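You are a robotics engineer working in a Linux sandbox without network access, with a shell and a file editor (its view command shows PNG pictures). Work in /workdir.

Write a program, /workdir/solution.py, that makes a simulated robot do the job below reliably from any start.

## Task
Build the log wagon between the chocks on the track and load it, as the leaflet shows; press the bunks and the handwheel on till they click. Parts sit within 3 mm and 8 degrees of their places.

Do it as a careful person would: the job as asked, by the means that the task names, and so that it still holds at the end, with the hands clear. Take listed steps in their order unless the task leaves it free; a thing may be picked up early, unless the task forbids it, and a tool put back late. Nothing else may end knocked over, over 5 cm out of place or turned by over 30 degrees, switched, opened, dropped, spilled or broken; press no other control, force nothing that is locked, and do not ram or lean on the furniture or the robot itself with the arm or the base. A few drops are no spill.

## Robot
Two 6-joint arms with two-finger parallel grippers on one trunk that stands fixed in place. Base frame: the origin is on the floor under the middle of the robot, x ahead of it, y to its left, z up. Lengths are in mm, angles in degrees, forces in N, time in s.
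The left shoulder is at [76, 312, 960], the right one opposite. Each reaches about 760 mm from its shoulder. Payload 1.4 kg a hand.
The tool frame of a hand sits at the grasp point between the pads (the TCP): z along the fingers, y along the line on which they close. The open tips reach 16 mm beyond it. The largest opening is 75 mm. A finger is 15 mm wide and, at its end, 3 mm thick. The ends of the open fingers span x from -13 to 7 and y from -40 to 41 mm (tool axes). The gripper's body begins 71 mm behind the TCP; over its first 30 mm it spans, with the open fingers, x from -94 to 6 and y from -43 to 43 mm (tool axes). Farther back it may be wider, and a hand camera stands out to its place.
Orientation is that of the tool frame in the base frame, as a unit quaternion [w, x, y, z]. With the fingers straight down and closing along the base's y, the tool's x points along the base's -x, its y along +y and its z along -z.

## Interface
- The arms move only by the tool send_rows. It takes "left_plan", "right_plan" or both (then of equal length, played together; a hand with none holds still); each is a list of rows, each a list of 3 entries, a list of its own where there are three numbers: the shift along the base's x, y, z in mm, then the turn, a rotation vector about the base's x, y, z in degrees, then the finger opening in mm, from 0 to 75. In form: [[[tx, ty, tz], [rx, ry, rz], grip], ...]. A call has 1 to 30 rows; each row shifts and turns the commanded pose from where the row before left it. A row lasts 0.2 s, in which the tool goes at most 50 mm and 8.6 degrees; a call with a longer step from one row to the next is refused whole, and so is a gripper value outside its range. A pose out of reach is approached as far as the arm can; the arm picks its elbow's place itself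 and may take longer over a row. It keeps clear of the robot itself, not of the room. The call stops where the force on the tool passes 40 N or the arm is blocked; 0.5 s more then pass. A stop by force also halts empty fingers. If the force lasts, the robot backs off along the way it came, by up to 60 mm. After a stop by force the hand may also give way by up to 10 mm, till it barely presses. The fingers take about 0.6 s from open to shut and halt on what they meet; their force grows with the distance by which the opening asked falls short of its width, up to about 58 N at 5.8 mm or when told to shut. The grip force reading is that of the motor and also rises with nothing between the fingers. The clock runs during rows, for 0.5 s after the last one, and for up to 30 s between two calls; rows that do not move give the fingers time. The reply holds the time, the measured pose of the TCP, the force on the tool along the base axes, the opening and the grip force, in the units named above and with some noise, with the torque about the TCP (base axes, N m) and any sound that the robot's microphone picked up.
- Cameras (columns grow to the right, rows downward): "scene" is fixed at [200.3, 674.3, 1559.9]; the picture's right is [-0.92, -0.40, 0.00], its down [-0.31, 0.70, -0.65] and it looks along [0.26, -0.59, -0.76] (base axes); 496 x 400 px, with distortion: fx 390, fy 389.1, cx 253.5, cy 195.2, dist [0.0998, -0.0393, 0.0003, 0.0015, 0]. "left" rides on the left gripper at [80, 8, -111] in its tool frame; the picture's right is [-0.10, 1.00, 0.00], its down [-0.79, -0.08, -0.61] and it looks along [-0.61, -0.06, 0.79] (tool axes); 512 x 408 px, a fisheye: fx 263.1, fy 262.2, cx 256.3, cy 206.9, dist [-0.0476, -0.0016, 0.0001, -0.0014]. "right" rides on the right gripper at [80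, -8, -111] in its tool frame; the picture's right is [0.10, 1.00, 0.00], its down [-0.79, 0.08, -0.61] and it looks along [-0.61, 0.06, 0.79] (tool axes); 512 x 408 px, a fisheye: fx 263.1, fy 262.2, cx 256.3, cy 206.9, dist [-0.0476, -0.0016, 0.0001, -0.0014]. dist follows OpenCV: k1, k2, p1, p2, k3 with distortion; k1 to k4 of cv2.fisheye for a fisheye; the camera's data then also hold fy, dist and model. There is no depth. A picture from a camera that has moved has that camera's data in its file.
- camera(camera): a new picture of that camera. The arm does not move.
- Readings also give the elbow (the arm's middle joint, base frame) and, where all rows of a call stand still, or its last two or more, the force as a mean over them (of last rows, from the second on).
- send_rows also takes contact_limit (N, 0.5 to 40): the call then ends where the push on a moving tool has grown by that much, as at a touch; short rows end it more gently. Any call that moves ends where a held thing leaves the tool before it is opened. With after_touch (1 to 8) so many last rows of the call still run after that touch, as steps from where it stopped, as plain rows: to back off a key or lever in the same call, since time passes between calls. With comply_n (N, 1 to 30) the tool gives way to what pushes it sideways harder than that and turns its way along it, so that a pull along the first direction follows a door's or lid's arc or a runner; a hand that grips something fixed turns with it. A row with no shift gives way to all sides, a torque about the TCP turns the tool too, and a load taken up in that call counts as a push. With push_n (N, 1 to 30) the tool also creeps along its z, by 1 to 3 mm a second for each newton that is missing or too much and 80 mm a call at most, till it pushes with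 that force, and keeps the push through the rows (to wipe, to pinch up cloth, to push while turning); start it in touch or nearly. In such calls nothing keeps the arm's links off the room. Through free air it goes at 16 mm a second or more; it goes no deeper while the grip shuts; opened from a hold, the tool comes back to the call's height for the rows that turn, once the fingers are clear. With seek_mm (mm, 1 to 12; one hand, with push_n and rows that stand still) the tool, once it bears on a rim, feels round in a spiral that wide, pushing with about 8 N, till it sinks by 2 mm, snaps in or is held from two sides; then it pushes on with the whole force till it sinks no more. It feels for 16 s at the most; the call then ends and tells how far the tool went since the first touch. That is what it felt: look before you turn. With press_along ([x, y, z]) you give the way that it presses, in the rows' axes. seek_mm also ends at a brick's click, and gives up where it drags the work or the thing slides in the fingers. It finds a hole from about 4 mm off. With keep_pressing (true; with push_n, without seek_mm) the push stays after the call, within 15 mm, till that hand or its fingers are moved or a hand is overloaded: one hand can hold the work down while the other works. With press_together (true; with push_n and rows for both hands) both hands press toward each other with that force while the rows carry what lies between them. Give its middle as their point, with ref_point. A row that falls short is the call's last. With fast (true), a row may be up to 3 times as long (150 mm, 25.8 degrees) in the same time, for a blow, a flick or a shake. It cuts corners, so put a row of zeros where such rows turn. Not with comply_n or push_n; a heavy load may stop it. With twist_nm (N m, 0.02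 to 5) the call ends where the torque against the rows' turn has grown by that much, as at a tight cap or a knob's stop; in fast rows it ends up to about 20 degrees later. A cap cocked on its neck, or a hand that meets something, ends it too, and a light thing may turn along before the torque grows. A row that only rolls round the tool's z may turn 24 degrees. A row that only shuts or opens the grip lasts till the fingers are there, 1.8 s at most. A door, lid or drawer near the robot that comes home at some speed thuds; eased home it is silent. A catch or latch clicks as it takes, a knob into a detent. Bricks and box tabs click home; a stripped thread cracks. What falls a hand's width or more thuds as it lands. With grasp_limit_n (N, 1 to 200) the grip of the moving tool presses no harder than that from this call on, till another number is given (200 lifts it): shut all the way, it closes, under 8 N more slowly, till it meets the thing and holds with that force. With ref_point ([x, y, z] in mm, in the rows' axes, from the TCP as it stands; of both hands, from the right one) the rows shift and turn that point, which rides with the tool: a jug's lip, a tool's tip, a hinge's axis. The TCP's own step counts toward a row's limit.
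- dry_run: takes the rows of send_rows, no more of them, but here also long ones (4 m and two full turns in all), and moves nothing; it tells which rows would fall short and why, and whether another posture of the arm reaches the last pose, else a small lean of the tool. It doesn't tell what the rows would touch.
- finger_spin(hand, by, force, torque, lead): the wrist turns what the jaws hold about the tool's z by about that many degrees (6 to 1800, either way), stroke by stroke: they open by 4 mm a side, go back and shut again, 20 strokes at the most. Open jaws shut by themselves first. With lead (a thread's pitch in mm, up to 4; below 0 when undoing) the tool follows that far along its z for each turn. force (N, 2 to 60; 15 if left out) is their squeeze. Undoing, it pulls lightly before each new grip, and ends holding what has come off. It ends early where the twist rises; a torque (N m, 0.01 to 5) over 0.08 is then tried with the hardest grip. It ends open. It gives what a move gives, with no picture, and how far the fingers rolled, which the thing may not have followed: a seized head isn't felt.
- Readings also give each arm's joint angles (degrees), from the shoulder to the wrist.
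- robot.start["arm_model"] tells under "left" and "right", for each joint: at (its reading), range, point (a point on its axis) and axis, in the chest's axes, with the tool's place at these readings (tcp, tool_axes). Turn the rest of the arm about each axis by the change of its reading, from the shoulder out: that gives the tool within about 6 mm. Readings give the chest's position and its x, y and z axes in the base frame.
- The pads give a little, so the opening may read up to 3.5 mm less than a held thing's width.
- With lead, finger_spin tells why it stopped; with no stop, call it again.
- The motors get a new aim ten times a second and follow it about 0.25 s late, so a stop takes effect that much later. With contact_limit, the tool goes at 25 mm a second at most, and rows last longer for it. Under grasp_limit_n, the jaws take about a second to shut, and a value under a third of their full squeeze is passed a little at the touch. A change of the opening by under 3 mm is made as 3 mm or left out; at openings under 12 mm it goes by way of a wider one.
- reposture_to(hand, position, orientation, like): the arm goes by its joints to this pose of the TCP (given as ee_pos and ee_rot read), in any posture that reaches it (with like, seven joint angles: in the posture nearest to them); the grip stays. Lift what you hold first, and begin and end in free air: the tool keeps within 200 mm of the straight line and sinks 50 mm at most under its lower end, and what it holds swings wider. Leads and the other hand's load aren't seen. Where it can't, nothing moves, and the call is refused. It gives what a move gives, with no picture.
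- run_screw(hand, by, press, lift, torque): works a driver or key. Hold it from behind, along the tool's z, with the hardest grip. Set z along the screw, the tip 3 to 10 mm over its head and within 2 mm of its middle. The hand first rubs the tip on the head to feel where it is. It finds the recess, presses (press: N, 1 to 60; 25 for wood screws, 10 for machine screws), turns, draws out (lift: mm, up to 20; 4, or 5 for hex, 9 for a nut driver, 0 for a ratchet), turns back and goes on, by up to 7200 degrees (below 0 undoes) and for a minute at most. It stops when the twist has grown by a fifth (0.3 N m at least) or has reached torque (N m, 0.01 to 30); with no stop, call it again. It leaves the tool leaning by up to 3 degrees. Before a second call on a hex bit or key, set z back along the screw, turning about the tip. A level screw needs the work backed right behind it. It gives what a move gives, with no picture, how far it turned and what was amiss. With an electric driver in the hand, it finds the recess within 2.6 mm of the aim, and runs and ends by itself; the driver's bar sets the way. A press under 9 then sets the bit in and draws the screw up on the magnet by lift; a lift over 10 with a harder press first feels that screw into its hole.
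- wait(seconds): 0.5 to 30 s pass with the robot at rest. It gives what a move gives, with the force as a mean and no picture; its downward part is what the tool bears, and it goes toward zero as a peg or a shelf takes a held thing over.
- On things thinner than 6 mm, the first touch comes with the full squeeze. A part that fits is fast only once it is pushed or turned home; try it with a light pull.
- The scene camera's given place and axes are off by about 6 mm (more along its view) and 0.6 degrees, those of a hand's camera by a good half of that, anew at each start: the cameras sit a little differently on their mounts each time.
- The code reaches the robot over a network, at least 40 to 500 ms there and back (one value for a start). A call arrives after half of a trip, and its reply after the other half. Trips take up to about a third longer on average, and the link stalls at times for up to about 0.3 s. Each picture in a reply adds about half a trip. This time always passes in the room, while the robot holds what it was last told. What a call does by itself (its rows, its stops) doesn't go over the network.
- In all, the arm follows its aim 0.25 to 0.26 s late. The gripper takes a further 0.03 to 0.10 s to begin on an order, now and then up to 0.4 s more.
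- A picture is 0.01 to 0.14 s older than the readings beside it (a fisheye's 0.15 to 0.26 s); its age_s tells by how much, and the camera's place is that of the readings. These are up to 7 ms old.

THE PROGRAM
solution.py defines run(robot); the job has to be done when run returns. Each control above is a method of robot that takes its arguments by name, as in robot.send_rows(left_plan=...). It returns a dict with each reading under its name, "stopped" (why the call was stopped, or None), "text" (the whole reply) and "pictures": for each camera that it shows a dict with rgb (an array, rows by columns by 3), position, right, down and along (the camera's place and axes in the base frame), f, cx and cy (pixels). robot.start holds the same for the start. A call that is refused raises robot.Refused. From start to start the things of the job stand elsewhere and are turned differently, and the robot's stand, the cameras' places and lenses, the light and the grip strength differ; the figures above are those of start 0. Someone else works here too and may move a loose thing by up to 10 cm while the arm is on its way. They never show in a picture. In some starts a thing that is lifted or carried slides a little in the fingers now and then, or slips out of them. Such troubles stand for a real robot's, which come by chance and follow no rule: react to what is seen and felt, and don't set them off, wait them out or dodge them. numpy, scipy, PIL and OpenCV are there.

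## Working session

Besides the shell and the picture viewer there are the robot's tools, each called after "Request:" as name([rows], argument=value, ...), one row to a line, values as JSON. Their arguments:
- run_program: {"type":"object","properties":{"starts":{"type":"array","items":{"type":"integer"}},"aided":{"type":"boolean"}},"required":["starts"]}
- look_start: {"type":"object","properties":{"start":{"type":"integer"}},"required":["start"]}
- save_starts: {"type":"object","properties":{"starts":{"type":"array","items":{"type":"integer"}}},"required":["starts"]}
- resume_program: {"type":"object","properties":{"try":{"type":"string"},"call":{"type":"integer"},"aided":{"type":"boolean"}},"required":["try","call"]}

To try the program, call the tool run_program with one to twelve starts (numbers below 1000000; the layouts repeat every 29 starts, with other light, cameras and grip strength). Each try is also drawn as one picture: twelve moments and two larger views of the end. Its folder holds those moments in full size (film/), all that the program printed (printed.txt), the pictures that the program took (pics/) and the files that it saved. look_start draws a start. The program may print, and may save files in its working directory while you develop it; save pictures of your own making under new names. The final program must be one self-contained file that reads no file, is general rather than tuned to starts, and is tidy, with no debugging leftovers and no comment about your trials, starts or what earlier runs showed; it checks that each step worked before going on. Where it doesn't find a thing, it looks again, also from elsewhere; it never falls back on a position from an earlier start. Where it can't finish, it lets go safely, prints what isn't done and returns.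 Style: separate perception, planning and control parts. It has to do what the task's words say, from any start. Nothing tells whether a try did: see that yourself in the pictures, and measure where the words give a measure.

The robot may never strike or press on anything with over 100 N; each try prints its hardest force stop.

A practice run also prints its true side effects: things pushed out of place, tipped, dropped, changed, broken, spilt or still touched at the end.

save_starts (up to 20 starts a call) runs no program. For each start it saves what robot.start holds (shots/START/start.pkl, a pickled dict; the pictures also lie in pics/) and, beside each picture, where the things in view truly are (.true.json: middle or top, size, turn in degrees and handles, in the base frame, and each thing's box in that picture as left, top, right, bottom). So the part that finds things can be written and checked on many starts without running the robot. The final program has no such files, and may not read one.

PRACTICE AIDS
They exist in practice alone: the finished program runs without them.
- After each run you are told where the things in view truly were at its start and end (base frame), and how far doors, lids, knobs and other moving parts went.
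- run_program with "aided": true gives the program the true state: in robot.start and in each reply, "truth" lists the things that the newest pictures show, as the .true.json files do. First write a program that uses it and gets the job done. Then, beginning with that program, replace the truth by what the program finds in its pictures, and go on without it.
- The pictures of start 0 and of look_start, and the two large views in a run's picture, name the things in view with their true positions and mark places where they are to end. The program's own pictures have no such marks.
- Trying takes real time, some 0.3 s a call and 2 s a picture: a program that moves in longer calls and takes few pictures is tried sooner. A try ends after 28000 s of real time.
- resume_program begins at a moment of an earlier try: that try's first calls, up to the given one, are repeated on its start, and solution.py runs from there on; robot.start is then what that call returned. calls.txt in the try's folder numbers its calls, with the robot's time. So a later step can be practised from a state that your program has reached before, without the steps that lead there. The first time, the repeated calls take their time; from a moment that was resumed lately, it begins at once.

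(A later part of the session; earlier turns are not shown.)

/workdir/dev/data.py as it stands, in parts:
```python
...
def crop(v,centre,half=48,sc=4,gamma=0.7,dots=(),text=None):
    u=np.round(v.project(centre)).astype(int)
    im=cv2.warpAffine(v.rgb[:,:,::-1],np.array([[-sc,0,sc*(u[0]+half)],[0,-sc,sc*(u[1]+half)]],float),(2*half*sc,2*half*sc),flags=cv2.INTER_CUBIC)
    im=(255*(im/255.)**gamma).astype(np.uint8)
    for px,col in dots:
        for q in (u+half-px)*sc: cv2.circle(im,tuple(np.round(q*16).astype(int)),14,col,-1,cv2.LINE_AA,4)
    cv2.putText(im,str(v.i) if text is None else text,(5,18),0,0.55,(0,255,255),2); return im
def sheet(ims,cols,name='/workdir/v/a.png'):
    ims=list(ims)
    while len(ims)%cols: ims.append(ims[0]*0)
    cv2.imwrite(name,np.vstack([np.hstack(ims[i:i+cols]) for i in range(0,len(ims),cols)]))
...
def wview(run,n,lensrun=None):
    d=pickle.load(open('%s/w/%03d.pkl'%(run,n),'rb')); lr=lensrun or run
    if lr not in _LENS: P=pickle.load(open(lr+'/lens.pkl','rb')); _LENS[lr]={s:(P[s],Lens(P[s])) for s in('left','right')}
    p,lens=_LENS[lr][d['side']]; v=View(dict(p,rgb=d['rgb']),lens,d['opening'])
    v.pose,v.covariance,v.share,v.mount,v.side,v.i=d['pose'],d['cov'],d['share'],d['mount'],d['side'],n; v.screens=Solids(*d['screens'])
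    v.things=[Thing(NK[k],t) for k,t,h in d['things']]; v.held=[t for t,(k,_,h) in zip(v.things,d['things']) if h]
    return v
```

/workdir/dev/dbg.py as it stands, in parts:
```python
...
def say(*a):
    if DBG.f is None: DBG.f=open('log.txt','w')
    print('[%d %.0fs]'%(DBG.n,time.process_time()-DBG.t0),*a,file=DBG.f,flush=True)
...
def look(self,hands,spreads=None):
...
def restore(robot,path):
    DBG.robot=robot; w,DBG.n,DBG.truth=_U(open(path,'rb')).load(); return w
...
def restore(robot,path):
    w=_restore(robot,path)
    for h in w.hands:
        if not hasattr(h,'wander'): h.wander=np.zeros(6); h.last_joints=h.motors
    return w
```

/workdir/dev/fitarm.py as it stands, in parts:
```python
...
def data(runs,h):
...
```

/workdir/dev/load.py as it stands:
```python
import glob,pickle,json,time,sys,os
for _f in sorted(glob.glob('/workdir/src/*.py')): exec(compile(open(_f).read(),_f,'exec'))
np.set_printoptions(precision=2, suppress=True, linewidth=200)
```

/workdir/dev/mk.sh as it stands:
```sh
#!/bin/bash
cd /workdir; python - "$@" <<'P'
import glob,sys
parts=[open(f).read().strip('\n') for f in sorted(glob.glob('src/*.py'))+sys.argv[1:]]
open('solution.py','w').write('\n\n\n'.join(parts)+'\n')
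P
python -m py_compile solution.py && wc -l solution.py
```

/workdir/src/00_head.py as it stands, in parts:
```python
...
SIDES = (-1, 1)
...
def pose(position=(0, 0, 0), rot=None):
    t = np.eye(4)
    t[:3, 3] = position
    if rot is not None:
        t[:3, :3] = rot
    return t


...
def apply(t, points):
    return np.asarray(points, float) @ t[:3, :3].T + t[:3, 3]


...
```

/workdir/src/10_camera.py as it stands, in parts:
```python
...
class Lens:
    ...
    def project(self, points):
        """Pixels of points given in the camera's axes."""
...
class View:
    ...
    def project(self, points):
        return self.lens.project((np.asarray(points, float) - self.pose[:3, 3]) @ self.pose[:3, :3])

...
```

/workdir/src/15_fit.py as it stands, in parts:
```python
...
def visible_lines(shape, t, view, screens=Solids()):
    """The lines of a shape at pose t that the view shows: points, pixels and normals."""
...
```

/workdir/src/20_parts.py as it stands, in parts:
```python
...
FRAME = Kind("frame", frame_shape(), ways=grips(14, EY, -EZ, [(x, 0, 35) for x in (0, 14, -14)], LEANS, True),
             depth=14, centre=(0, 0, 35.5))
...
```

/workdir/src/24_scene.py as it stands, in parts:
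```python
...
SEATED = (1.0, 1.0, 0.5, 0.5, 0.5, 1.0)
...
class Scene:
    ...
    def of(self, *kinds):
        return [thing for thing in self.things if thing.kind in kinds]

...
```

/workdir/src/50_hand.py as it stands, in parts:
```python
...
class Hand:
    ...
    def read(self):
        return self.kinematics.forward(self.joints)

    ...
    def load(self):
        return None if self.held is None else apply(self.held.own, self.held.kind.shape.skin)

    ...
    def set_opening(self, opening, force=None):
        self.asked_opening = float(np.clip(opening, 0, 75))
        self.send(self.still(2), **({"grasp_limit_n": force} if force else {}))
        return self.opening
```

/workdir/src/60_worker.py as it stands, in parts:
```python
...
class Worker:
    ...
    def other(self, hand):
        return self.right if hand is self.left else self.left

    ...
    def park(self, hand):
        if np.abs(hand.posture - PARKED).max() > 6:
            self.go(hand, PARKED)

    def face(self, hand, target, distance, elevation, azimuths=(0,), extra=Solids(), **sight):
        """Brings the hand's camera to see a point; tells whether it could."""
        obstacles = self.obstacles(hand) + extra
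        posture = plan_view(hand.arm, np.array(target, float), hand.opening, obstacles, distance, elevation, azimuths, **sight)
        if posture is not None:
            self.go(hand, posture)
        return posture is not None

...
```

View /workdir/v/a.png

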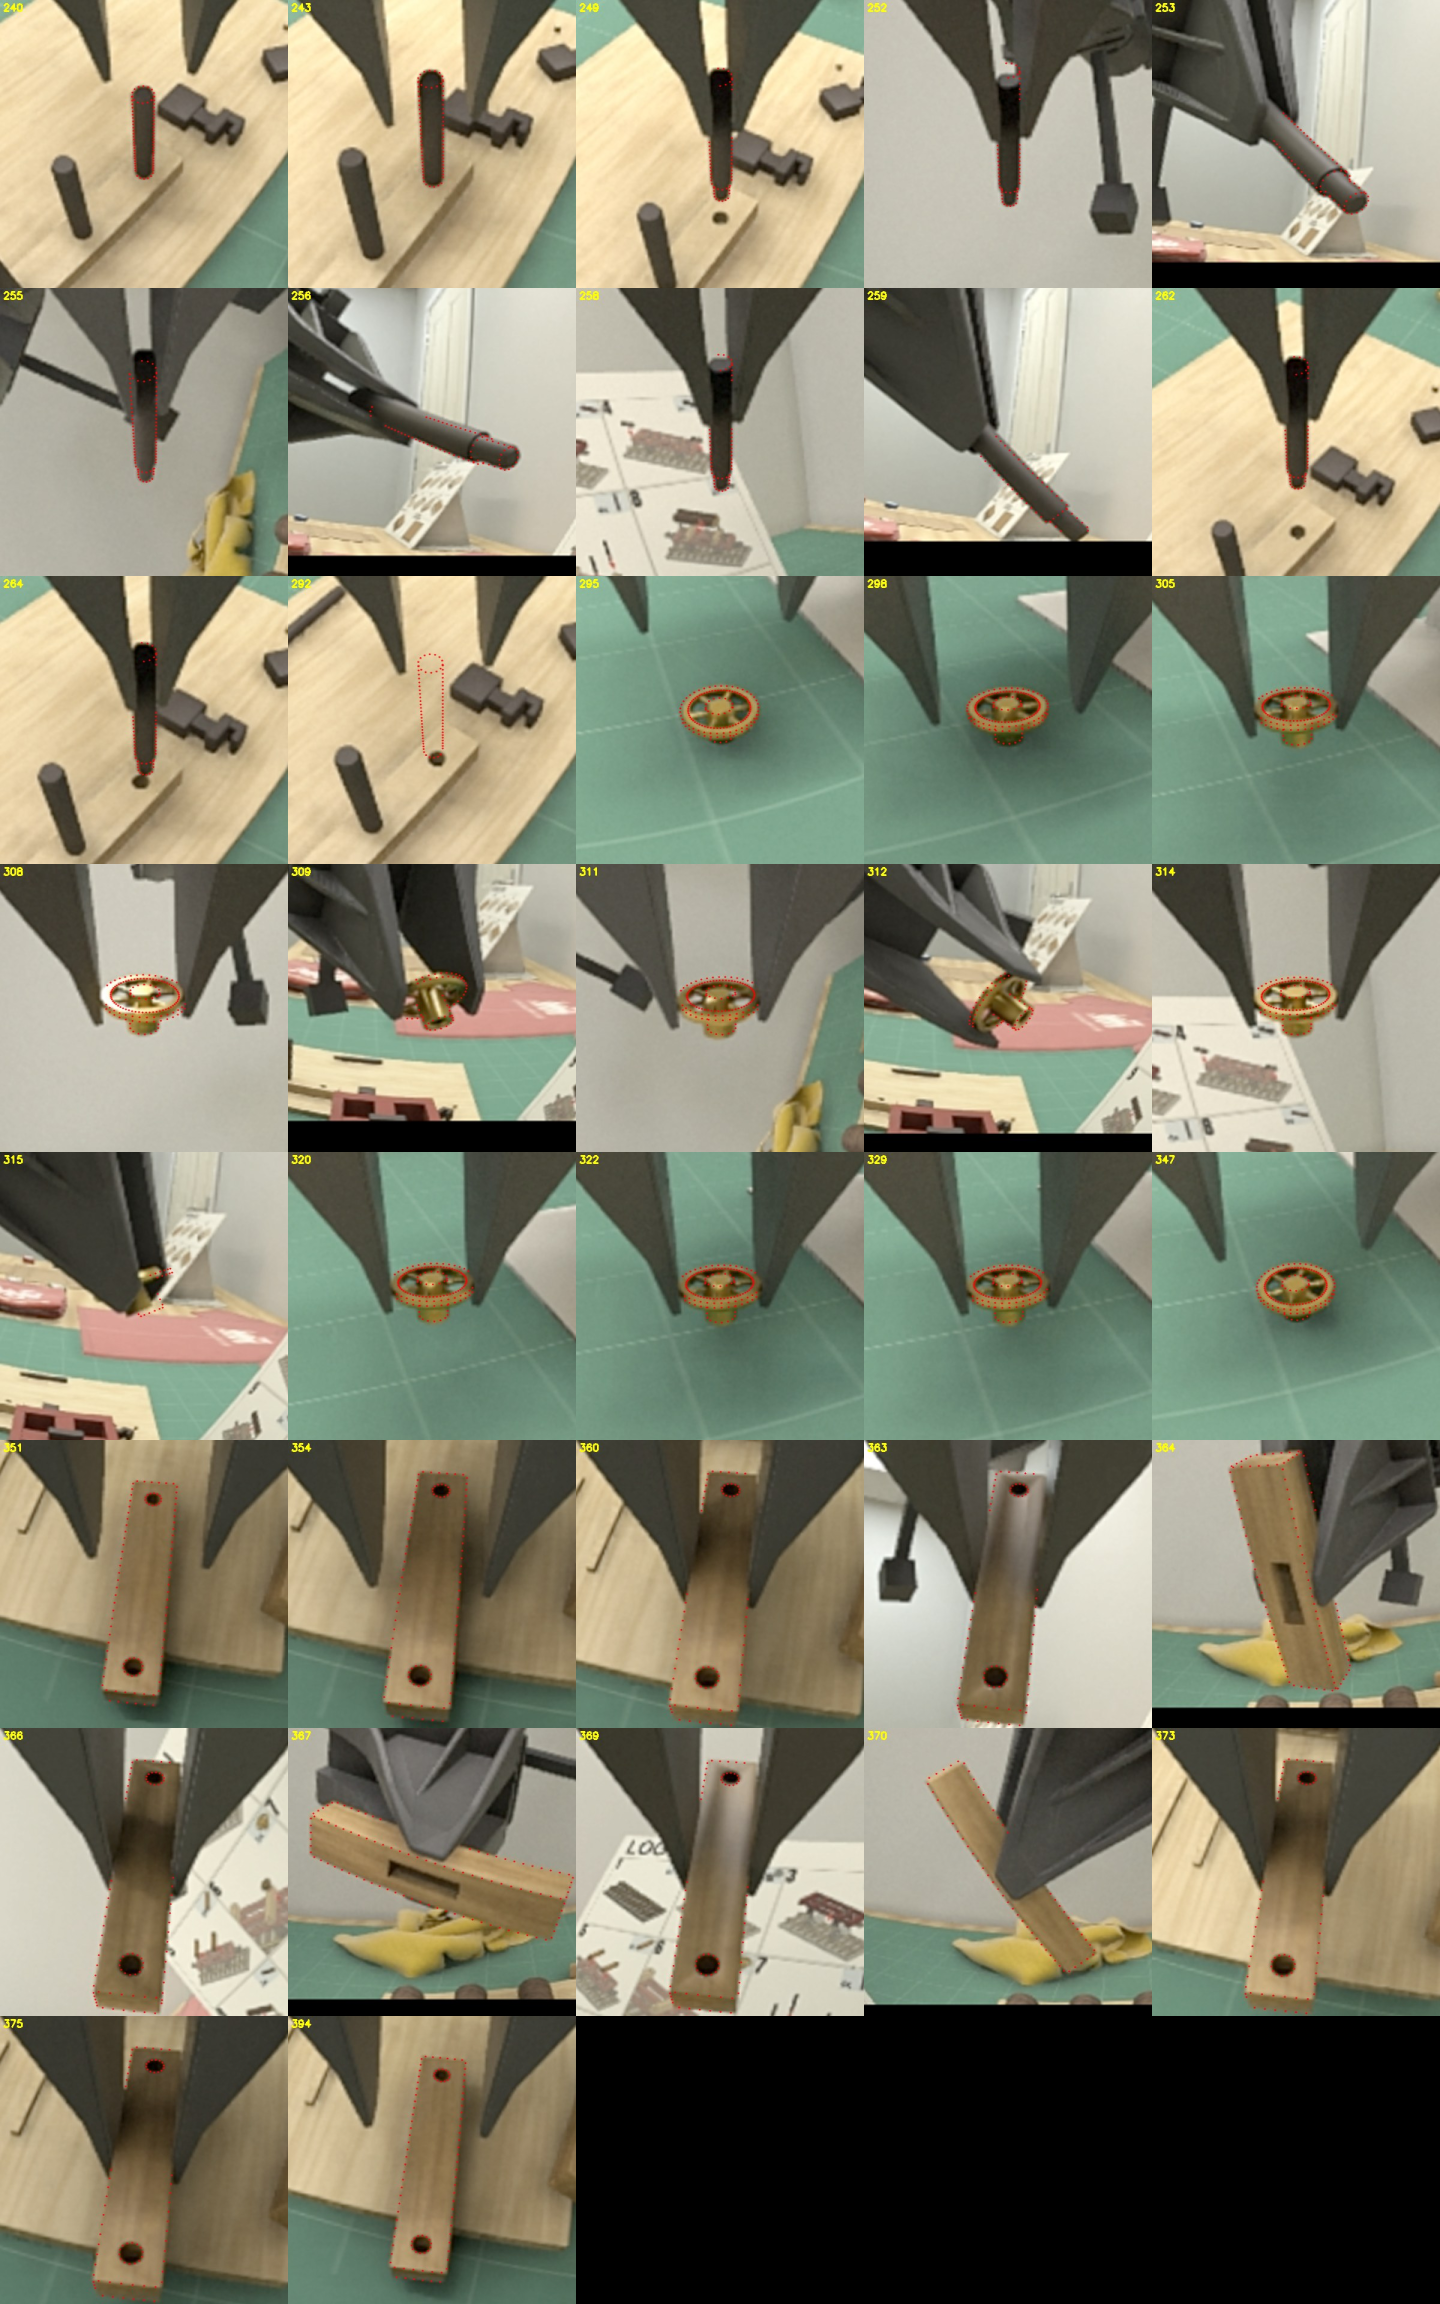

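```bash
cd /workdir; cat src/15_fit.py; sed -n 1,153p src/05_solids.py | grep -n "def \|class \|\"\"\"" | head -60; cat dev/m_rest.py | head -40
```

```text
# ======================================================================================================
# Perception: fitting shapes to the edges in pictures
# ======================================================================================================

def sample(image, pixels):
    """The image's values at an array of pixels that has two dimensions."""
    pixels = pixels.astype(np.float32)
    return cv2.remap(image, pixels[..., 0], pixels[..., 1], cv2.INTER_LINEAR, borderMode=cv2.BORDER_REPLICATE)


def in_picture(view, points, tangents):
    """Pixels and unit normals of lines in the picture, and which of them the picture shows."""
    pixels = view.project(points)
    normals = unit(view.project(points + 0.5 * tangents) - pixels)[:, ::-1] * [-1, 1]
    return pixels, normals, view.shows(pixels)


def nearest_edges(view, pixels, normals, reach):
    """How far along each normal the likeliest edge lies (px), and how clear it is (0 to 1)."""
    offsets = np.arange(-reach - 1, reach + 1.01, 0.5)
    line = pixels[:, None] + offsets[:, None] * normals[:, None]
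    side = normals[:, None, ::-1] * [-1, 1]
    profile = sum(sample(view.tone, line + k * side) for k in (-1, 0, 1)) / 3
    slope = np.linalg.norm(profile[:, 2:] - profile[:, :-2], axis=2)
    strength = slope / (0.03 * profile[:, 1:-1].mean(2) + view.noise)
    offsets, middle = offsets[2:-2], slope[:, 1:-1]
    peak = (middle >= slope[:, :-2]) & (middle > slope[:, 2:])
    merit = peak * np.sqrt(strength[:, 1:-1]) * np.exp(-(offsets / reach) ** 2)
    best, rows = merit.argmax(1), np.arange(len(pixels))
    a, b, c = slope[rows, best], slope[rows, best + 1], slope[rows, best + 2]
    fine = 0.25 * (a - c) / np.minimum(a - 2 * b + c, -1e-6)
    clear = np.clip((strength[rows, best + 1] - 0.7) / 1.8, 0, 1) * (merit[rows, best] > 0)
    return offsets[best] + np.clip(fine, -0.3, 0.3), clear


def pixel_jacobian(view, points, pixels, normals, pivot):
    """How far lines move along their normals (px) when their points are nudged about the pivot."""
    moved = view.project(points[:, None] + 0.1 * np.eye(3)) - pixels[:, None]
    gradient = (moved * normals[:, None]).sum(2) / 0.1
    return np.c_[gradient, np.cross(points - pivot, gradient)]


def visible_lines(shape, t, view, screens=Solids()):
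    """The lines of a shape at pose t that the view shows: points, pixels and normals."""
    eye = view.pose[:3, 3]
    points, tangents = shape.outline(apply(inverse(t), eye))
    points, tangents = apply(t, points), tangents @ t[:3, :3].T
    pixels, normals, shown = in_picture(view, points, tangents)
    if not isinstance(shape, Fingers):
        shown &= ~view.fingers_hide(points)
        shown[shown] = ~(view.screens + screens).hides(points[shown], eye, skin=-0.4)
    return points[shown], pixels[shown], normals[shown]


def spread_prior(spread, rot=np.eye(3)):
    """Information matrix from standard deviations (mm, degrees) along the axes of rot."""
    weights = 1 / (np.array(spread, float) * [1, 1, 1, *[np.pi / 180] * 3]) ** 2
    both = np.kron(np.eye(2), rot)
    return both @ np.diag(weights) @ both.T


class Fit:
    """A fitted pose, with the share of the shape's lines that the pictures bear out."""

    def __init__(self, t, support=0.0, count=0, information=np.zeros((6, 6))):
        self.pose, self.support, self.count, self.information = t, support, count, information


def edge_terms(shape, t, view, reach, screens):
    """For each visible line: how it moves with the shape, how far off its edge lies, and how clear that is."""
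    points, pixels, normals = visible_lines(shape, t, view, screens)
    if not len(points):
        return np.zeros((0, 6)), np.zeros(0), np.zeros(0)
    return pixel_jacobian(view, points, pixels, normals, t[:3, 3]), *nearest_edges(view, pixels, normals, reach)


def support(jac, offset, clear, step):
    return (clear * np.exp(-((offset - jac @ step) / 0.8) ** 2)).sum() / (len(offset) + 5)


def robust_step(jac, offset, clear, reach, prior, pull):
    """The step that brings the lines onto their edges, the information gained, and the lines' support."""
    step = np.zeros(len(prior))
    for width in (reach, 0.5 * reach, 0.3 * reach):
        weight = clear / (1 + ((offset - jac @ step) / width) ** 2) ** 2
        information = jac.T @ (jac * weight[:, None])
        step = np.linalg.solve(information + prior, jac.T @ (weight * offset) + pull)
    return step, information, support(jac, offset, clear, step)


def fit_shape(shape, t, views, prior, reaches=(5, 4, 3, 2, 1.5, 1.5), screens=Solids(), anchor=None):
    """Moves the shape onto the edges of the views, held by the prior at the anchor (or where it began)."""
    anchor = t if anchor is None else anchor
    result = Fit(t)
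    for reach in reaches:
        jac, offset, clear = map(np.concatenate, zip(*(edge_terms(shape, t, view, reach, screens) for view in views)))
        if len(offset) < 8:
            return Fit(t)
        step, information, share = robust_step(jac, offset, clear, reach, prior, prior @ difference(anchor, t))
        t = nudged(t, step)
        result = Fit(t, share, len(offset), information)
    return result


def adjust(priors, views, screens, reaches=(5, 4, 3, 2, 1.5, 1.5)):
    """Moves things and cameras together until the things' lines lie on the pictures' edges.

    priors tells for each thing how firmly it is held to its place on its carrier, which may be a view or
    another of the things. Gives each thing's Fit; the views get their new poses and covariances."""
    nodes = [*views, *priors]
    part = {node: slice(6 * k, 6 * k + 6) for k, node in enumerate(nodes)}
    prior = linalg.block_diag(*(np.linalg.inv(view.covariance) for view in views), *priors.values())
    anchors = {view: view.pose for view in views} | {thing: thing.own for thing in priors}

    def motion(node, point):
        """How the unknowns move what rides with a node, as a nudge about a point."""
        matrix = np.zeros((6, len(prior)))
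        while node is not None:
            if node in part:
                matrix[:, part[node]] = np.eye(6)
                matrix[:3, part[node]][:, 3:] = np.cross(point - node.pose[:3, 3], np.eye(3))
            node = getattr(node, "carrier", None)
        return matrix

    for reach in reaches:
        terms = {}
        for thing, view in itertools.product(priors, views):
            t = thing.pose
            jac, offset, clear = edge_terms(thing.kind.shape, t, view, reach, screens[thing])
            terms[thing, view] = jac @ (motion(thing, t[:3, 3]) - motion(view, t[:3, 3])), offset, clear
        pull = np.concatenate([difference(node.pose @ inverse(getattr(node, "own", node.pose)) @ anchors[node], node.pose)
                               for node in nodes])
        step, information, _ = robust_step(*map(np.concatenate, zip(*terms.values())), reach, prior, prior @ pull)
        for node in nodes:
            node.pose = nudged(node.pose, step[part[node]])
    covariance = np.linalg.inv(information + prior)
    for view in views:
        own = np.linalg.inv(view.covariance)
        view.covariance = combined(own, np.linalg.inv(covariance[part[view], part[view]]) - own)
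    fits = {}
    for thing in priors:
        shown = [terms[thing, view] for view in views]
        fits[thing] = Fit(thing.pose, support(*map(np.concatenate, zip(*shown)), step), sum(len(term[1]) for term in shown))
        fits[thing].each = [(round(support(*term, step), 2), len(term[1])) for term in shown]
    return fits
1:class Solids:
2:    """A body made of boxes and cylinders (round about their own z)."""
4:    def __init__(self, poses=(), halves=(), round_=()):
9:    def __add__(self, other):
13:    def __len__(self):
16:    def at(self, t):
19:    def near(self, point, radius):
23:    def _local(self, points):
28:    def distances(self, points):
29:        """Signed distance of each point from each solid."""
36:    def distance(self, points):
39:    def hides(self, points, eye, skin=0.25):
40:        """Whether the line of sight from the eye to each point passes through the body."""
57:def box(x, y, z):
58:    """A box between the given (low, high) bounds."""
63:def cylinder(a, b, radius):
71:def union(bodies):
75:def spaced(half, step):
80:def circle(centre, radius, step, rot=np.eye(3)):
81:    """Points round a circle about rot's z, and their outward normals."""
87:def sharp_edges(body, step):
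88:    """Points on the solids' sharp edges, each with the normals of its two faces."""
102:def thinned(points, count):
103:    """So many of the points, spread evenly."""
111:class Shape:
112:    """A rigid thing as the cameras see it: its body, and the lines that show on it."""
114:    def __init__(self, body, step=3.0, drawn=None, rings=()):
133:    def outline(self, eye):
134:        """Points and directions of the lines that the eye (given in the shape's axes) sees."""
exec(open('dev/v7.py').read())
ims=[]
def track(L,W,h,sl,sw,sz,p,g,rw,rz,cx,c0,c1,cz,cw):
    B=[box((-L,L),(-W,W),(0,h))]+[box((p*(i-4.5)-sw,p*(i-4.5)+sw),(-sl,sl),(h-1,sz)) for i in range(10)]
    for s in(-1,1):
        B+=[box((-L,L),(s*(g-rw),s*(g+rw)),(sz-1,rz))]
        B+=[box((a*cx+b*c0,a*cx+b*c1),(s*(g-cw),s*(g+cw)),(rz-1,cz)) for a in(-1,1) for b in(-1,1)]
    return Shape(union(B),3.0)
par=dict(L=140,W=55,h=8,sl=44,sw=5,sz=13,p=28,g=24,rw=1.5,rz=25,cx=52,c0=15,c1=20,cz=32,cw=2)
sh,(t,)=measure(track,par,[(flat_pose(435,100,742,-90),[V[i] for i in(4,8,12,16,24,28)],[2,2,.001,.01,.01,1])],its=(5,4,3,3,2,1.5),sd=2)
ims+=[overlay(V[i],sh,t,c,96,2) for i,c in[(8,[435,130,765]),(20,[435,150,760]),(24,[415,60,765]),(28,[435,150,765])]]
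def coupler(a,b,w,h,nw,n0,n1,h0,h1,hw,e,k,k2,k3,hh,hz):
    return Shape(union([box((a,b),(-w,w),(0,h)),box((b-1,h0+1),(-nw,nw),(n0,n1)),box((h0,h1),(-hw,hw),(hz,hh)),box((h1-1,e),(k,hw),(hz,hh)),box((k2,e),(k3,k+1),(hz,hh))]),1.5)
par=dict(a=-20,b=-2,w=9,h=12,nw=4,n0=2,n1=10,h0=8,h1=14,hw=8,e=20,k=3,k2=17,k3=-3,hh=12,hz=0)
sh,T=measure(coupler,par,[(flat_pose(426,312,750,-95),[V[i] for i in(60,72,68,44,40)],[.5,.5,.001,.01,.01,2]),(flat_pose(490,286,750,-42),[V[i] for i in(64,68,60,4)],[.5,.5,.001,.01,.01,2])],its=(4,3,3,2,2,1.5))
ims+=[overlay(V[i],sh,T[k],None,48,4) for i,k in[(72,0),(64,1)]]
def wheel(R,r,z0,z1,hr,hz):
    return Shape(union([cylinder((0,0,0),(0,0,hz),hr)]),1.5,rings=[((0,0,z1),R,EZ),((0,0,z1),r,EZ)])
sh,T=measure(wheel,dict(R=13,r=10.5,z0=9,z1=11,hr=4.5,hz=13),[(flat_pose(627,332,742),[V[i] for i in(76,68,64,24,56)],[1,1,.001,.01,.01,.01])],its=(4,3,3,2,2,1.5))
ims+=[overlay(V[i],sh,T[0],T[0][:3,3]+[0,0,8],h,s) for i,h,s in[(76,48,4),(68,24,8)]]
def ws(ar,L,f0,f1,fr,t1,tr,hr,h1):
    B=[cylinder((0,-L,0),(0,L,0),ar)]
    for s in(-1,1): B+=[cylinder((0,s*f0,0),(0,s*f1,0),fr),cylinder((0,s*f0+s*.5,0),(0,s*t1,0),tr),cylinder((0,s*f1,0),(0,s*h1,0),hr)]
    return Shape(union(B),2.0)
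sh,T=measure(ws,dict(ar=3,L=38,f0=20,f1=21.5,fr=18,t1=28,tr=15.5,hr=5,h1=30),[(flat_pose(310,-160,768,-88),[V[i] for i in(85,89,93,97,101,117)],[1,1,1,.01,.01,1])],its=(4,3,3,2,2,1.5))
ims+=[overlay(V[i],sh,T[0],None,96,2) for i in(89,97,101)]
def bunk(w,L,h,hy,hr):
    return Shape(box((-w,w),(-L,L),(0,h)),3,rings=[((0,s*hy,h),hr,EZ) for s in(-1,1)])
sh,T=measure(bunk,dict(w=9,L=44,h=14,hy=36,hr=4),[(flat_pose(272,-230,750,98),[V[i] for i in(109,85,93,97,113)],[1,1,.001,.01,.01,1])],its=(4,3,3,2,2,1.5))
ims+=[overlay(V[i],sh,T[0],None,96,2) for i in(109,)]
def stake(r,h): return Shape(cylinder((0,0,0),(0,0,h),r),2)
sh,T=measure(stake,dict(r=4,h=51),[(flat_pose(x,y,762),[V[i] for i in(80,72,60,40,36,48)],[1,1,.001,.01,.01,.01]) for x,y in[(272,325),(309,321),(346,318),(383,315)]],its=(4,3,3,2,2,1.5))
ims+=[overlay(V[80],sh,T[2],T[2][:3,3]+[0,0,20],96,2)]
def board(x0,x1,L,h,r0,r1,ra,rb,rh): return Shape(box((x0,x1),(-L,L),(0,h))+box((r0,r1),(ra,rb),(h-1,rh)),5)
sh,T=measure(board,dict(x0=-90,x1=90,L=145,h=8,r0=39,r1=59,ra=-140,rb=8,rh=20),[(flat_pose(398,362,742,-95),[V[i] for i in(80,72,60,40,36,48,32,44)],[1,1,.001,.01,.01,1])],its=(9,7,5,4,3,3,2,2,1.5),sd=4)
ims+=[overlay(V[40],sh,T[0],None,192,1)]
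def log(r,L): return Shape(cylinder((-L,0,0),(L,0,0),r),3)
sh,T=measure(log,dict(r=15,L=75),[(flat_pose(x,y,765,-88),[V[i] for i in(121,125)],[1,1,1,.01,.01,1]) for x,y in[(394,-172),(450,-170),(506,-169)]],its=(4,3,3,2,2,1.5))
ims+=[overlay(V[121],sh,T[1],None,192,1)]
sheet(ims,5)
```

```bash
cd /workdir; cat > /tmp/a.py <<'P'
exec(open('/workdir/dev/data.py').read())
ims=[]
def show(n,pt,half,sc,extra=None):
    v=wview('runs/023_start4',n); th=v.held[0]
    dots=[(visible_lines(th.kind.shape,th.pose,v)[1][::2],(0,0,255))]
    if extra is not None: dots.append((v.project(apply(th.pose,extra)),(255,255,0)))
    ims.append(crop(v,apply(th.pose,pt),half=half,sc=sc,dots=dots))
m=np.array([(4*a,12*b,0) for a in SIDES for b in SIDES])
show(253,(0,0,14),40,5); show(256,(0,0,14),40,5); show(252,(0,0,30),50,4); 
show(309,(0,0,6),25,8); show(312,(0,0,6),25,8); show(314,(0,0,6),25,8)
show(364,(0,0,0),40,5,m); show(367,(0,0,0),40,5,m); show(305,(0,0,6),25,8)
sheet(ims,3)
P
python /tmp/a.py
```

```text
Traceback (most recent call last):
  File "/tmp/a.py", line 9, in <module>
    show(253,(0,0,14),40,5); show(256,(0,0,14),40,5); show(252,(0,0,30),50,4);
    ~~~~^^^^^^^^^^^^^^^^^^^
  File "/tmp/a.py", line 4, in show
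    v=wview('runs/023_start4',n); th=v.held[0]
                                     ~~~~~~^^^
IndexError: list index out of range
```

View /workdir/v/a.png

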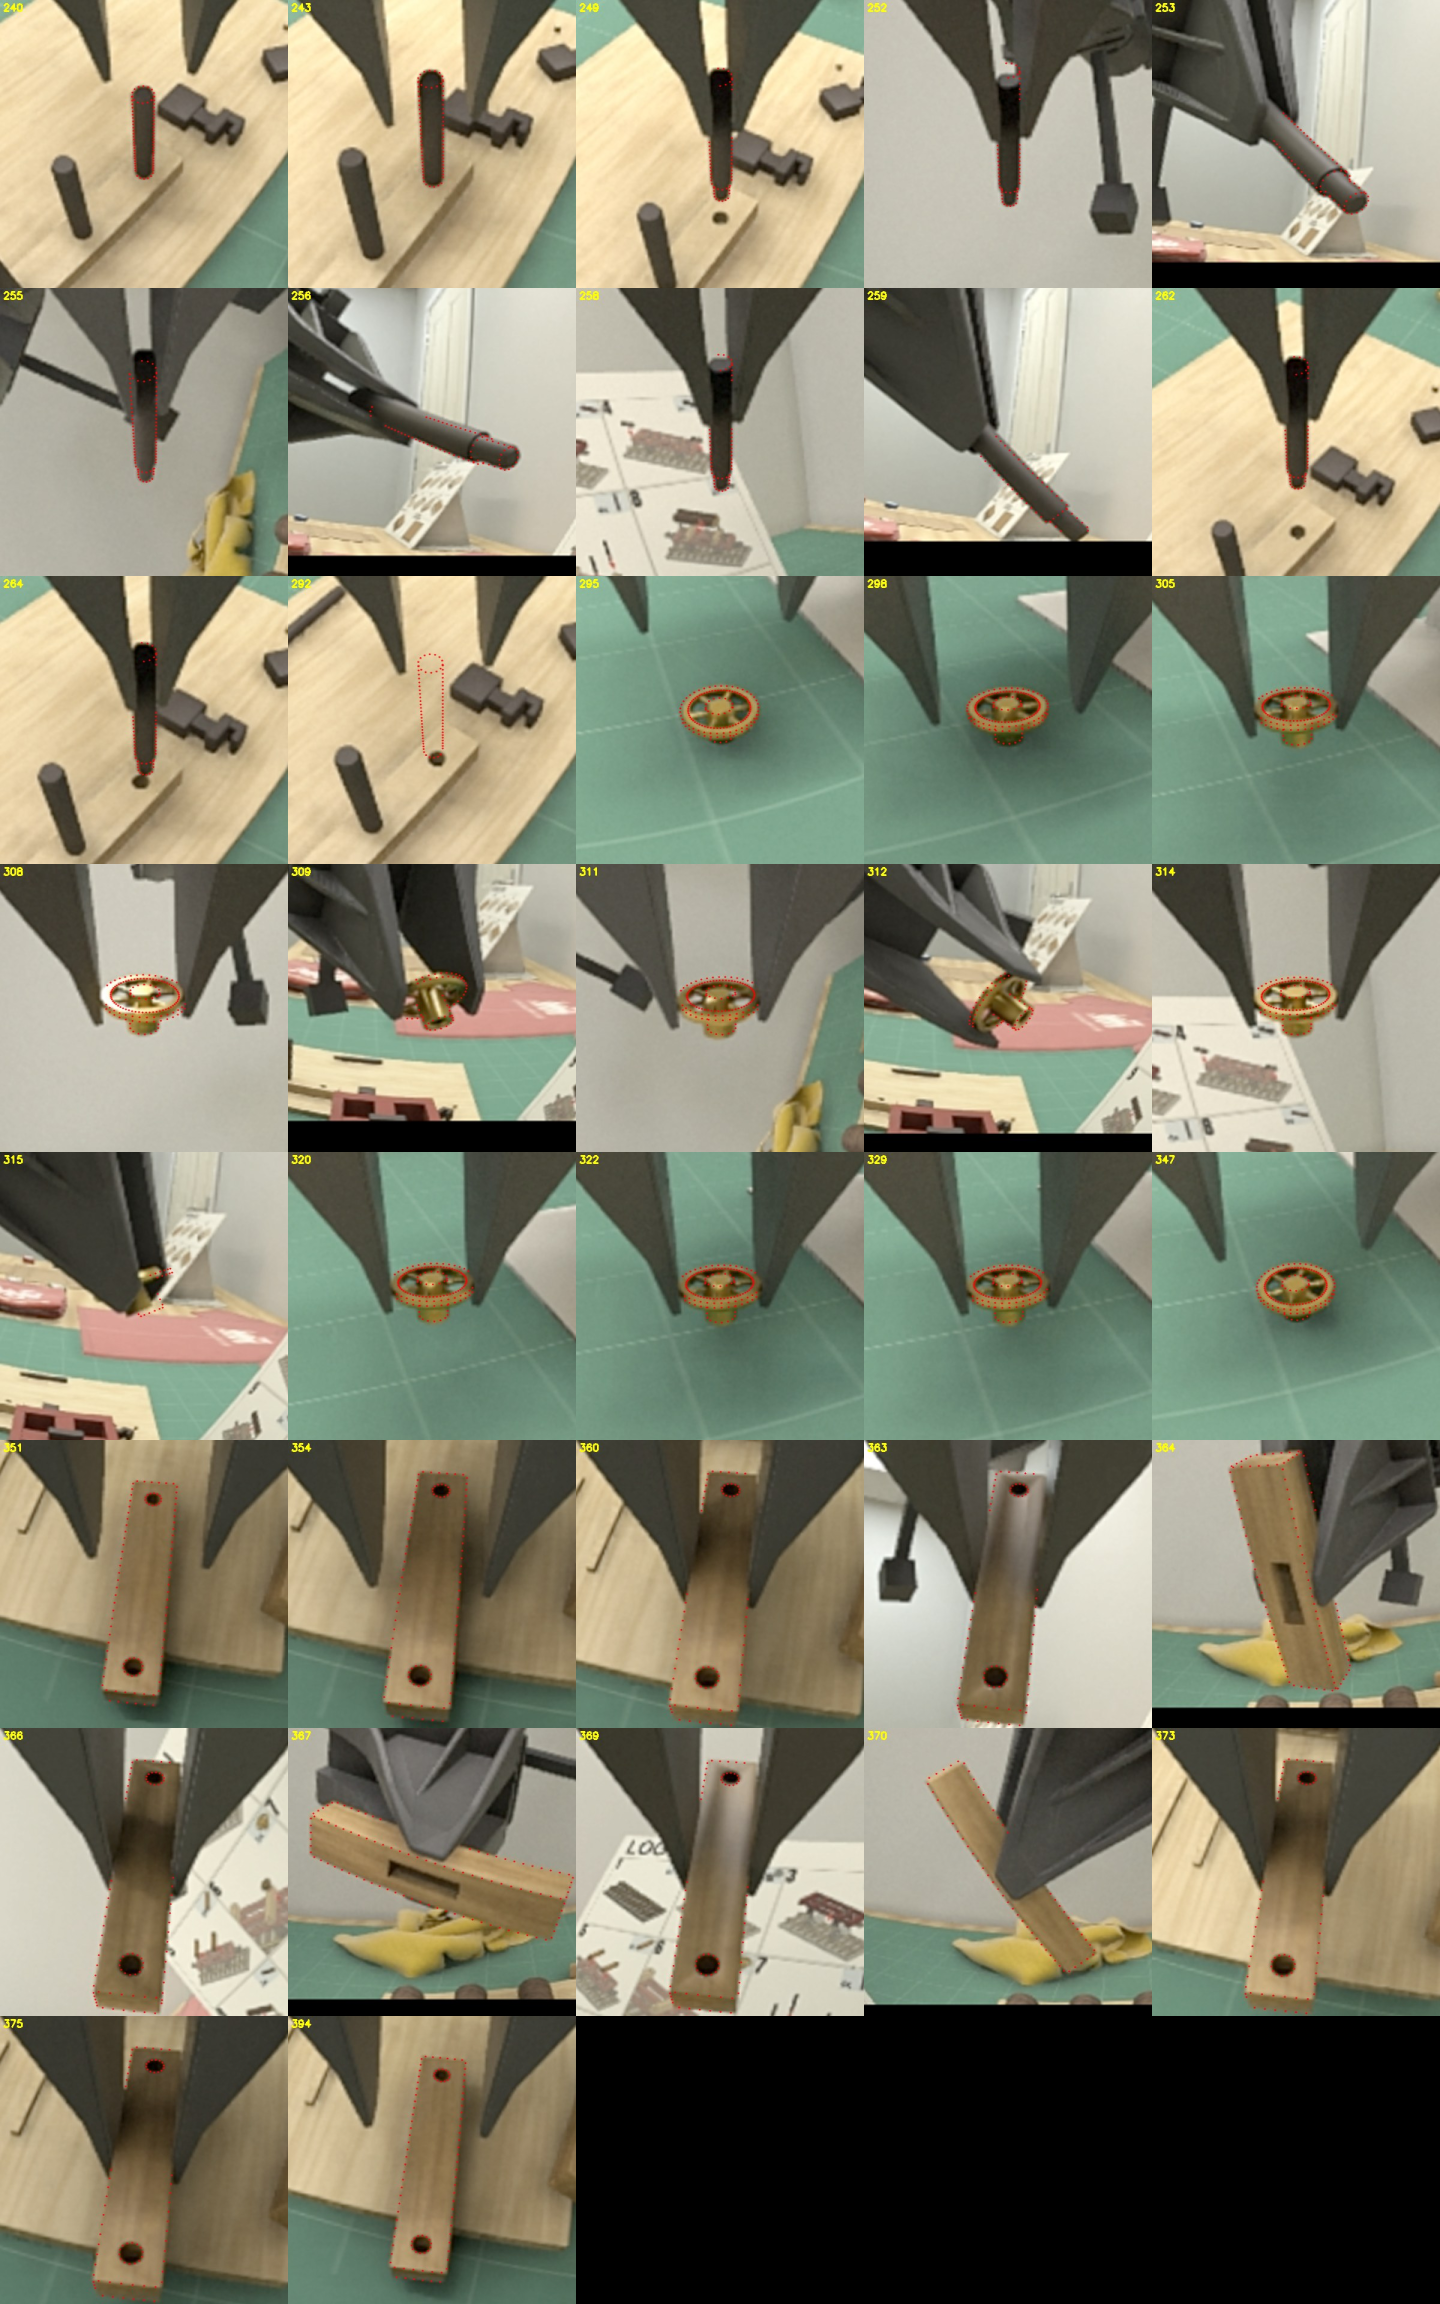

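```bash
cd /workdir; sed -i 's/th=v.held\[0\]/th=max([t for t in v.things if t.kind not in LANDMARKS],key=lambda t:t.pose[2,3] if n!=305 else t.kind is HANDWHEEL)/' /tmp/a.py; rm v/a.png; python /tmp/a.py
```

```text
(no output)
```

View /workdir/v/a.png

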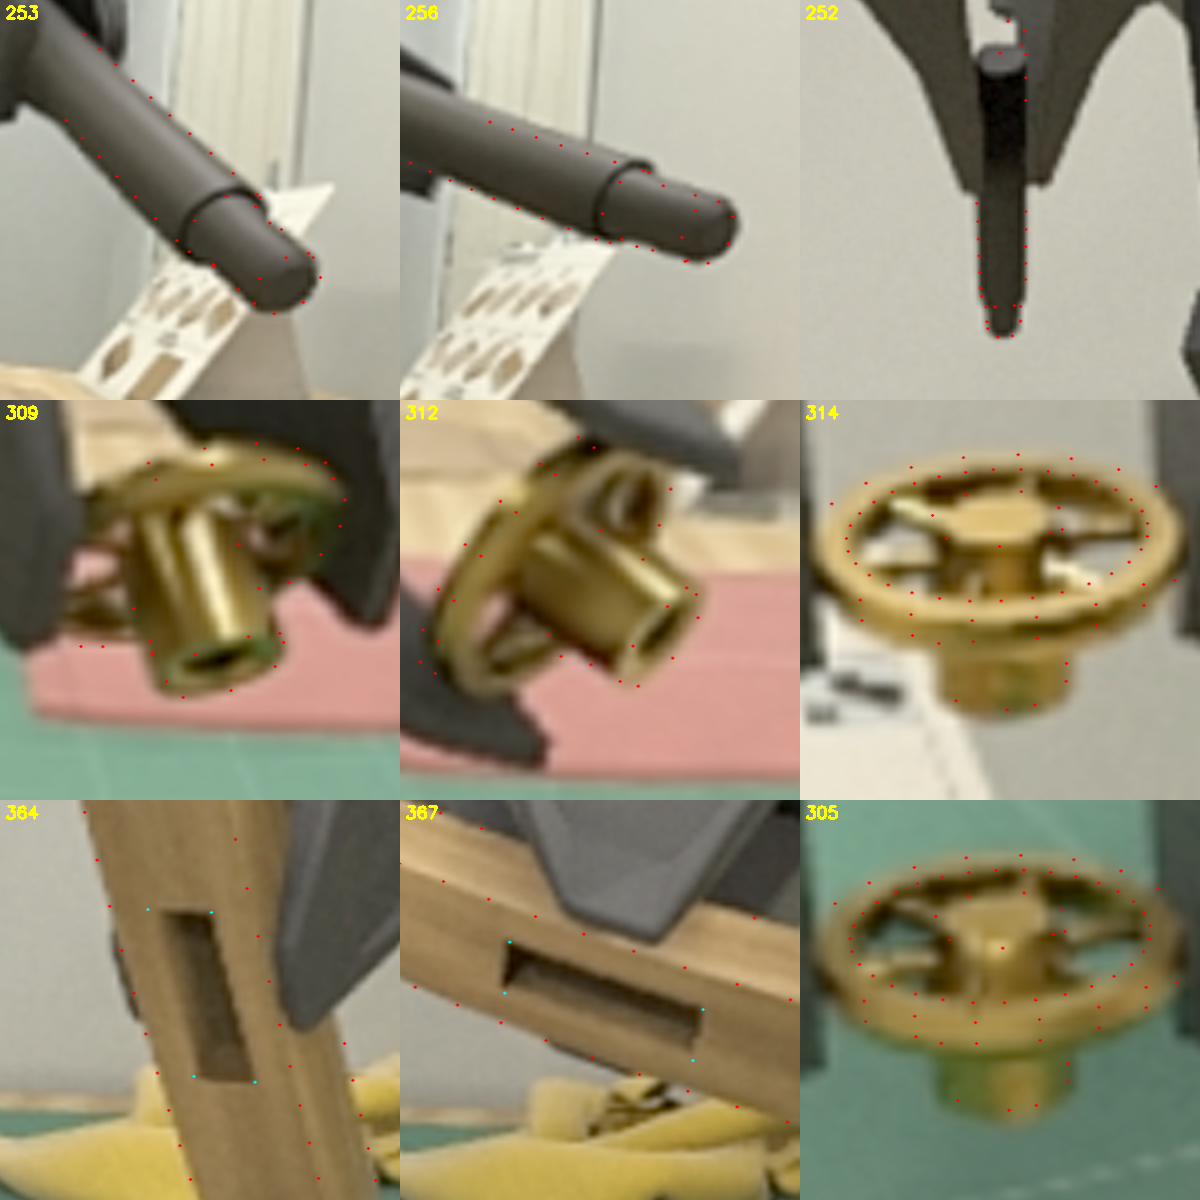

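```bash
cd /workdir; python - <<'P'
import json,glob
f=glob.glob('shots/4/pics/*scene*.true.json')[0]
d=json.load(open(f)); d=d if isinstance(d,list) else d.get('things',d)
for t in d: print({k:v for k,v in t.items() if k not in('box',)})
P
sed -n 1,54p dev/v7.py | grep -n "def measure" -A22; ls runs/015_start4/w | tr '\n' ' '
```

```text
{'name': 'wheelset', 'centre': [292.0, -56.0, 764.0], 'size': [36.0, 76.0, 36.0], 'yaw': 33.0, 'tilt': 25, 'foot_top_z': [733.0, 794.0]}
{'name': 'wheelset', 'centre': [310.0, -160.0, 768.0], 'size': [36.0, 76.0, 36.0], 'yaw': -88.0, 'tilt': 0, 'foot_top_z': [750.0, 787.0]}
{'name': 'wagon frame', 'centre': [401.0, 402.0, 785.0], 'size': [248.0, 76.0, 71.0], 'yaw': -5.0, 'tilt': 0, 'foot_top_z': [750.0, 821.0]}
{'name': 'knuckle coupler', 'centre': [426.0, 312.0, 756.0], 'size': [40.0, 18.0, 12.0], 'yaw': -95.0, 'tilt': 0, 'foot_top_z': [750.0, 762.0]}
{'name': 'knuckle coupler', 'centre': [490.0, 286.0, 756.0], 'size': [40.0, 18.0, 12.0], 'yaw': -42.0, 'tilt': 0, 'foot_top_z': [750.0, 762.0]}
{'name': 'stake', 'centre': [272.0, 325.0, 783.0], 'size': [8.0, 8.0, 60.0], 'yaw': -95.0, 'tilt': 0, 'foot_top_z': [753.0, 813.0]}
{'name': 'stake', 'centre': [309.0, 321.0, 783.0], 'size': [8.0, 8.0, 60.0], 'yaw': -95.0, 'tilt': 0, 'foot_top_z': [753.0, 813.0]}
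{'name': 'stake', 'centre': [346.0, 318.0, 783.0], 'size': [8.0, 8.0, 60.0], 'yaw': -95.0, 'tilt': 0, 'foot_top_z': [753.0, 813.0]}
{'name': 'stake', 'centre': [383.0, 315.0, 783.0], 'size': [8.0, 8.0, 60.0], 'yaw': -95.0, 'tilt': 0, 'foot_top_z': [753.0, 813.0]}
{'name': 'log', 'centre': [506.0, -169.0, 765.0], 'size': [150.0, 30.0, 30.0], 'yaw': -88.0, 'tilt': 0, 'foot_top_z': [750.0, 780.0]}
{'name': 'log', 'centre': [450.0, -170.0, 765.0], 'size': [150.0, 30.0, 30.0], 'yaw': -88.0, 'tilt': 0, 'foot_top_z': [750.0, 780.0]}
{'name': 'log', 'centre': [394.0, -172.0, 765.0], 'size': [150.0, 30.0, 30.0], 'yaw': -88.0, 'tilt': 0, 'foot_top_z': [750.0, 781.0]}
{'name': 'log bunk', 'centre': [272.0, -230.0, 757.0], 'size': [18.0, 88.0, 14.0], 'yaw': 98.0, 'tilt': 0, 'foot_top_z': [750.0, 764.0]}
{'name': 'log bunk', 'centre': [313.0, -292.0, 755.0], 'size': [18.0, 88.0, 14.0], 'yaw': 78.0, 'tilt': 19, 'foot_top_z': [742.0, 767.0]}
{'name': 'brake handwheel', 'centre': [627.0, 332.0, 748.0], 'size': [24.0, 26.0, 13.0], 'yaw': -155.0, 'tilt': 0, 'foot_top_z': [742.0, 755.0]}
{'name': 'chocked track', 'centre': [435.0, 100.0, 758.0], 'size': [280.0, 110.0, 32.0], 'yaw': -90.0, 'tilt': 0, 'foot_top_z': [742.0, 774.0]}
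18:def measure(build,par,items,sd=1.0,free=None,its=(4,3,2,2,1.5,1.5)):
19-    """items: list of (pose, views, spread)"""
20-    names=[k for k in par if free is None or k in free]; par0=dict(par); par=dict(par); T=[it[0] for it in items]
21-    for reach in its:
22-        sh=build(**par); J=[];E=[];W=[]; n=len(names)+6*len(items)
23-        alts=[build(**{**par,k:par[k]+0.02}) for k in names]
24-        for a,(t0,views,spread) in enumerate(items):
25-            t=T[a]
26-            for v in views:
27-                pts,px,nr=visible_lines(sh,t,v)
28-                if len(pts)==0: continue
29-                off,cl=nearest_edges(v,px,nr,reach); j=np.zeros((len(pts),n)); jj=pixel_jacobian(v,pts,px,nr,t[:3,3])
30-                j[:,len(names)+6*a:len(names)+6*a+6]=jj
31-                from scipy.spatial import cKDTree
32-                for k,alt in enumerate(alts):
33-                    p2=apply(t,alt.outline(apply(inverse(t),v.pose[:3,3]))[0]); d,ix=cKDTree(p2).query(pts)
34-                    j[:,k]=((p2[ix]-pts)*jj[:,:3]).sum(1)/0.02*(d<0.1)
35-                J.append(j);E.append(off);W.append(cl)
36-        J=np.vstack(J);E=np.concatenate(E);W=np.concatenate(W)
37-        P=np.zeros((n,n)); P[:len(names),:len(names)]=np.eye(len(names))/sd**2; pull=np.zeros(n); pull[:len(names)]=[(par0[k]-par[k])/sd**2 for k in names]
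38-        for a,it in enumerate(items):
39-            s=slice(len(names)+6*a,len(names)+6*a+6); P[s,s]=spread_prior(it[2]); pull[s]=P[s,s]@difference(it[0],T[a])
40-        st=np.zeros(n)
002.pkl 004.pkl 006.pkl 009.pkl 011.pkl 013.pkl 016.pkl 018.pkl 020.pkl 022.pkl 024.pkl 027.pkl 029.pkl 031.pkl 033.pkl 035.pkl 039.pkl 048.pkl 057.pkl 067.pkl 068.pkl 075.pkl 076.pkl 083.pkl 084.pkl 091.pkl 092.pkl 097.pkl 098.pkl 101.pkl 102.pkl 106.pkl 113.pkl 119.pkl 129.pkl 130.pkl 137.pkl 138.pkl 145.pkl 146.pkl 153.pkl 154.pkl 159.pkl 160.pkl 163.pkl 164.pkl 168.pkl 177.pkl 186.pkl 196.pkl 197.pkl 204.pkl 205.pkl 212.pkl 213.pkl 220.pkl 221.pkl 229.pkl 230.pkl 235.pkl 236.pkl 
```

```bash
cd /workdir; cat > /tmp/main.py <<'P'
def run(robot):
    w=restore(robot,'/workdir/runs/015_start4/cp_frame.pkl'); S=w.scene; L,R=w.hands; w.link.reading=robot.start
    import shutil; shutil.copy('/workdir/runs/015_start4/lens.pkl','.')
    F=S.of(FRAME)[0]
    try:
        for A,pts in((R,[(98,-26,68),(114,0,27),(52,0,47)]),(L,[(-114,0,27),(-52,0,47)])):
            w.park(w.other(A)); A.set_opening(30)
            for p in pts:
                for el,az in((12,0),(20,55),(20,-55),(55,0)):
                    if w.face(A,apply(F.pose,p),95,el,(az,)): w.look([A],{F:SEATED}); say('VIEW',p,el,az,np.linalg.norm(S.views[-1].pose[:3,3]-apply(F.pose,p)))
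    except Exception: say(traceback.format_exc())
P
dev/mk.sh dev/dbg.py dev/surv.py dev/ex9.py /tmp/main.py
```

```text
1970 solution.py
```

Request:
resume_program(try="015_start4", call=236)

```text
start 4: the program ran to its end; ended at 467 s after 44 calls; force stops 0; side effects: none; picture: runs/024_start4/film.png
truly, at the start (base frame, mm): wheelset middle [292.0, -56.0, 764.0], turned 33.0 degrees; wheelset middle [310.0, -160.0, 768.0], turned -88.0 degrees; wagon frame middle [401.0, 402.0, 785.0], turned -5.0 degrees; knuckle coupler middle [426.0, 312.0, 756.0], turned -95.0 degrees; knuckle coupler middle [490.0, 286.0, 756.0], turned -42.0 degrees; stake middle [272.0, 325.0, 783.0], turned -95.0 degrees; stake middle [309.0, 321.0, 783.0], turned -95.0 degrees; stake middle [346.0, 318.0, 783.0], turned -95.0 degrees; stake middle [383.0, 315.0, 783.0], turned -95.0 degrees; log middle [506.0, -169.0, 765.0], turned -88.0 degrees; log middle [450.0, -170.0, 765.0], turned -88.0 degrees; log middle [394.0, -172.0, 765.0], turned -88.0 degrees; log bunk middle [272.0, -230.0, 757.0], turned 98.0 degrees; log bunk middle [313.0, -292.0, 755.0], turned 78.0 degrees; brake handwheel middle [627.0, 332.0, 748.0], turned -155.0 degrees; chocked track middle [435.0, 100.0, 758.0], turned -90.0 degrees
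truly, at the end (base frame, mm): wheelset middle [435.0, 152.0, 784.0], turned -90.0 degrees; wheelset middle [435.0, 48.0, 784.0], turned -90.0 degrees; wagon frame middle [436.0, 100.0, 810.0], turned -90.0 degrees; knuckle coupler middle [426.0, 312.0, 756.0], turned -95.0 degrees; knuckle coupler middle [490.0, 286.0, 756.0], turned -42.0 degrees; stake middle [272.0, 325.0, 783.0], turned -95.0 degrees; stake middle [309.0, 321.0, 783.0], turned -95.0 degrees; stake middle [346.0, 318.0, 783.0], turned -95.0 degrees; stake middle [383.0, 315.0, 783.0], turned -95.0 degrees; log middle [506.0, -169.0, 765.0], turned -88.0 degrees; log middle [450.0, -170.0, 765.0], turned -88.0 degrees; log middle [394.0, -172.0, 765.0], turned -88.0 degrees; log bunk middle [272.0, -230.0, 757.0], turned 98.0 degrees; log bunk middle [313.0, -292.0, 755.0], turned 78.0 degrees; brake handwheel middle [627.0, 332.0, 748.0], turned -155.0 degrees; chocked track middle [435.0, 100.0, 758.0], turned -90.0 degrees
```

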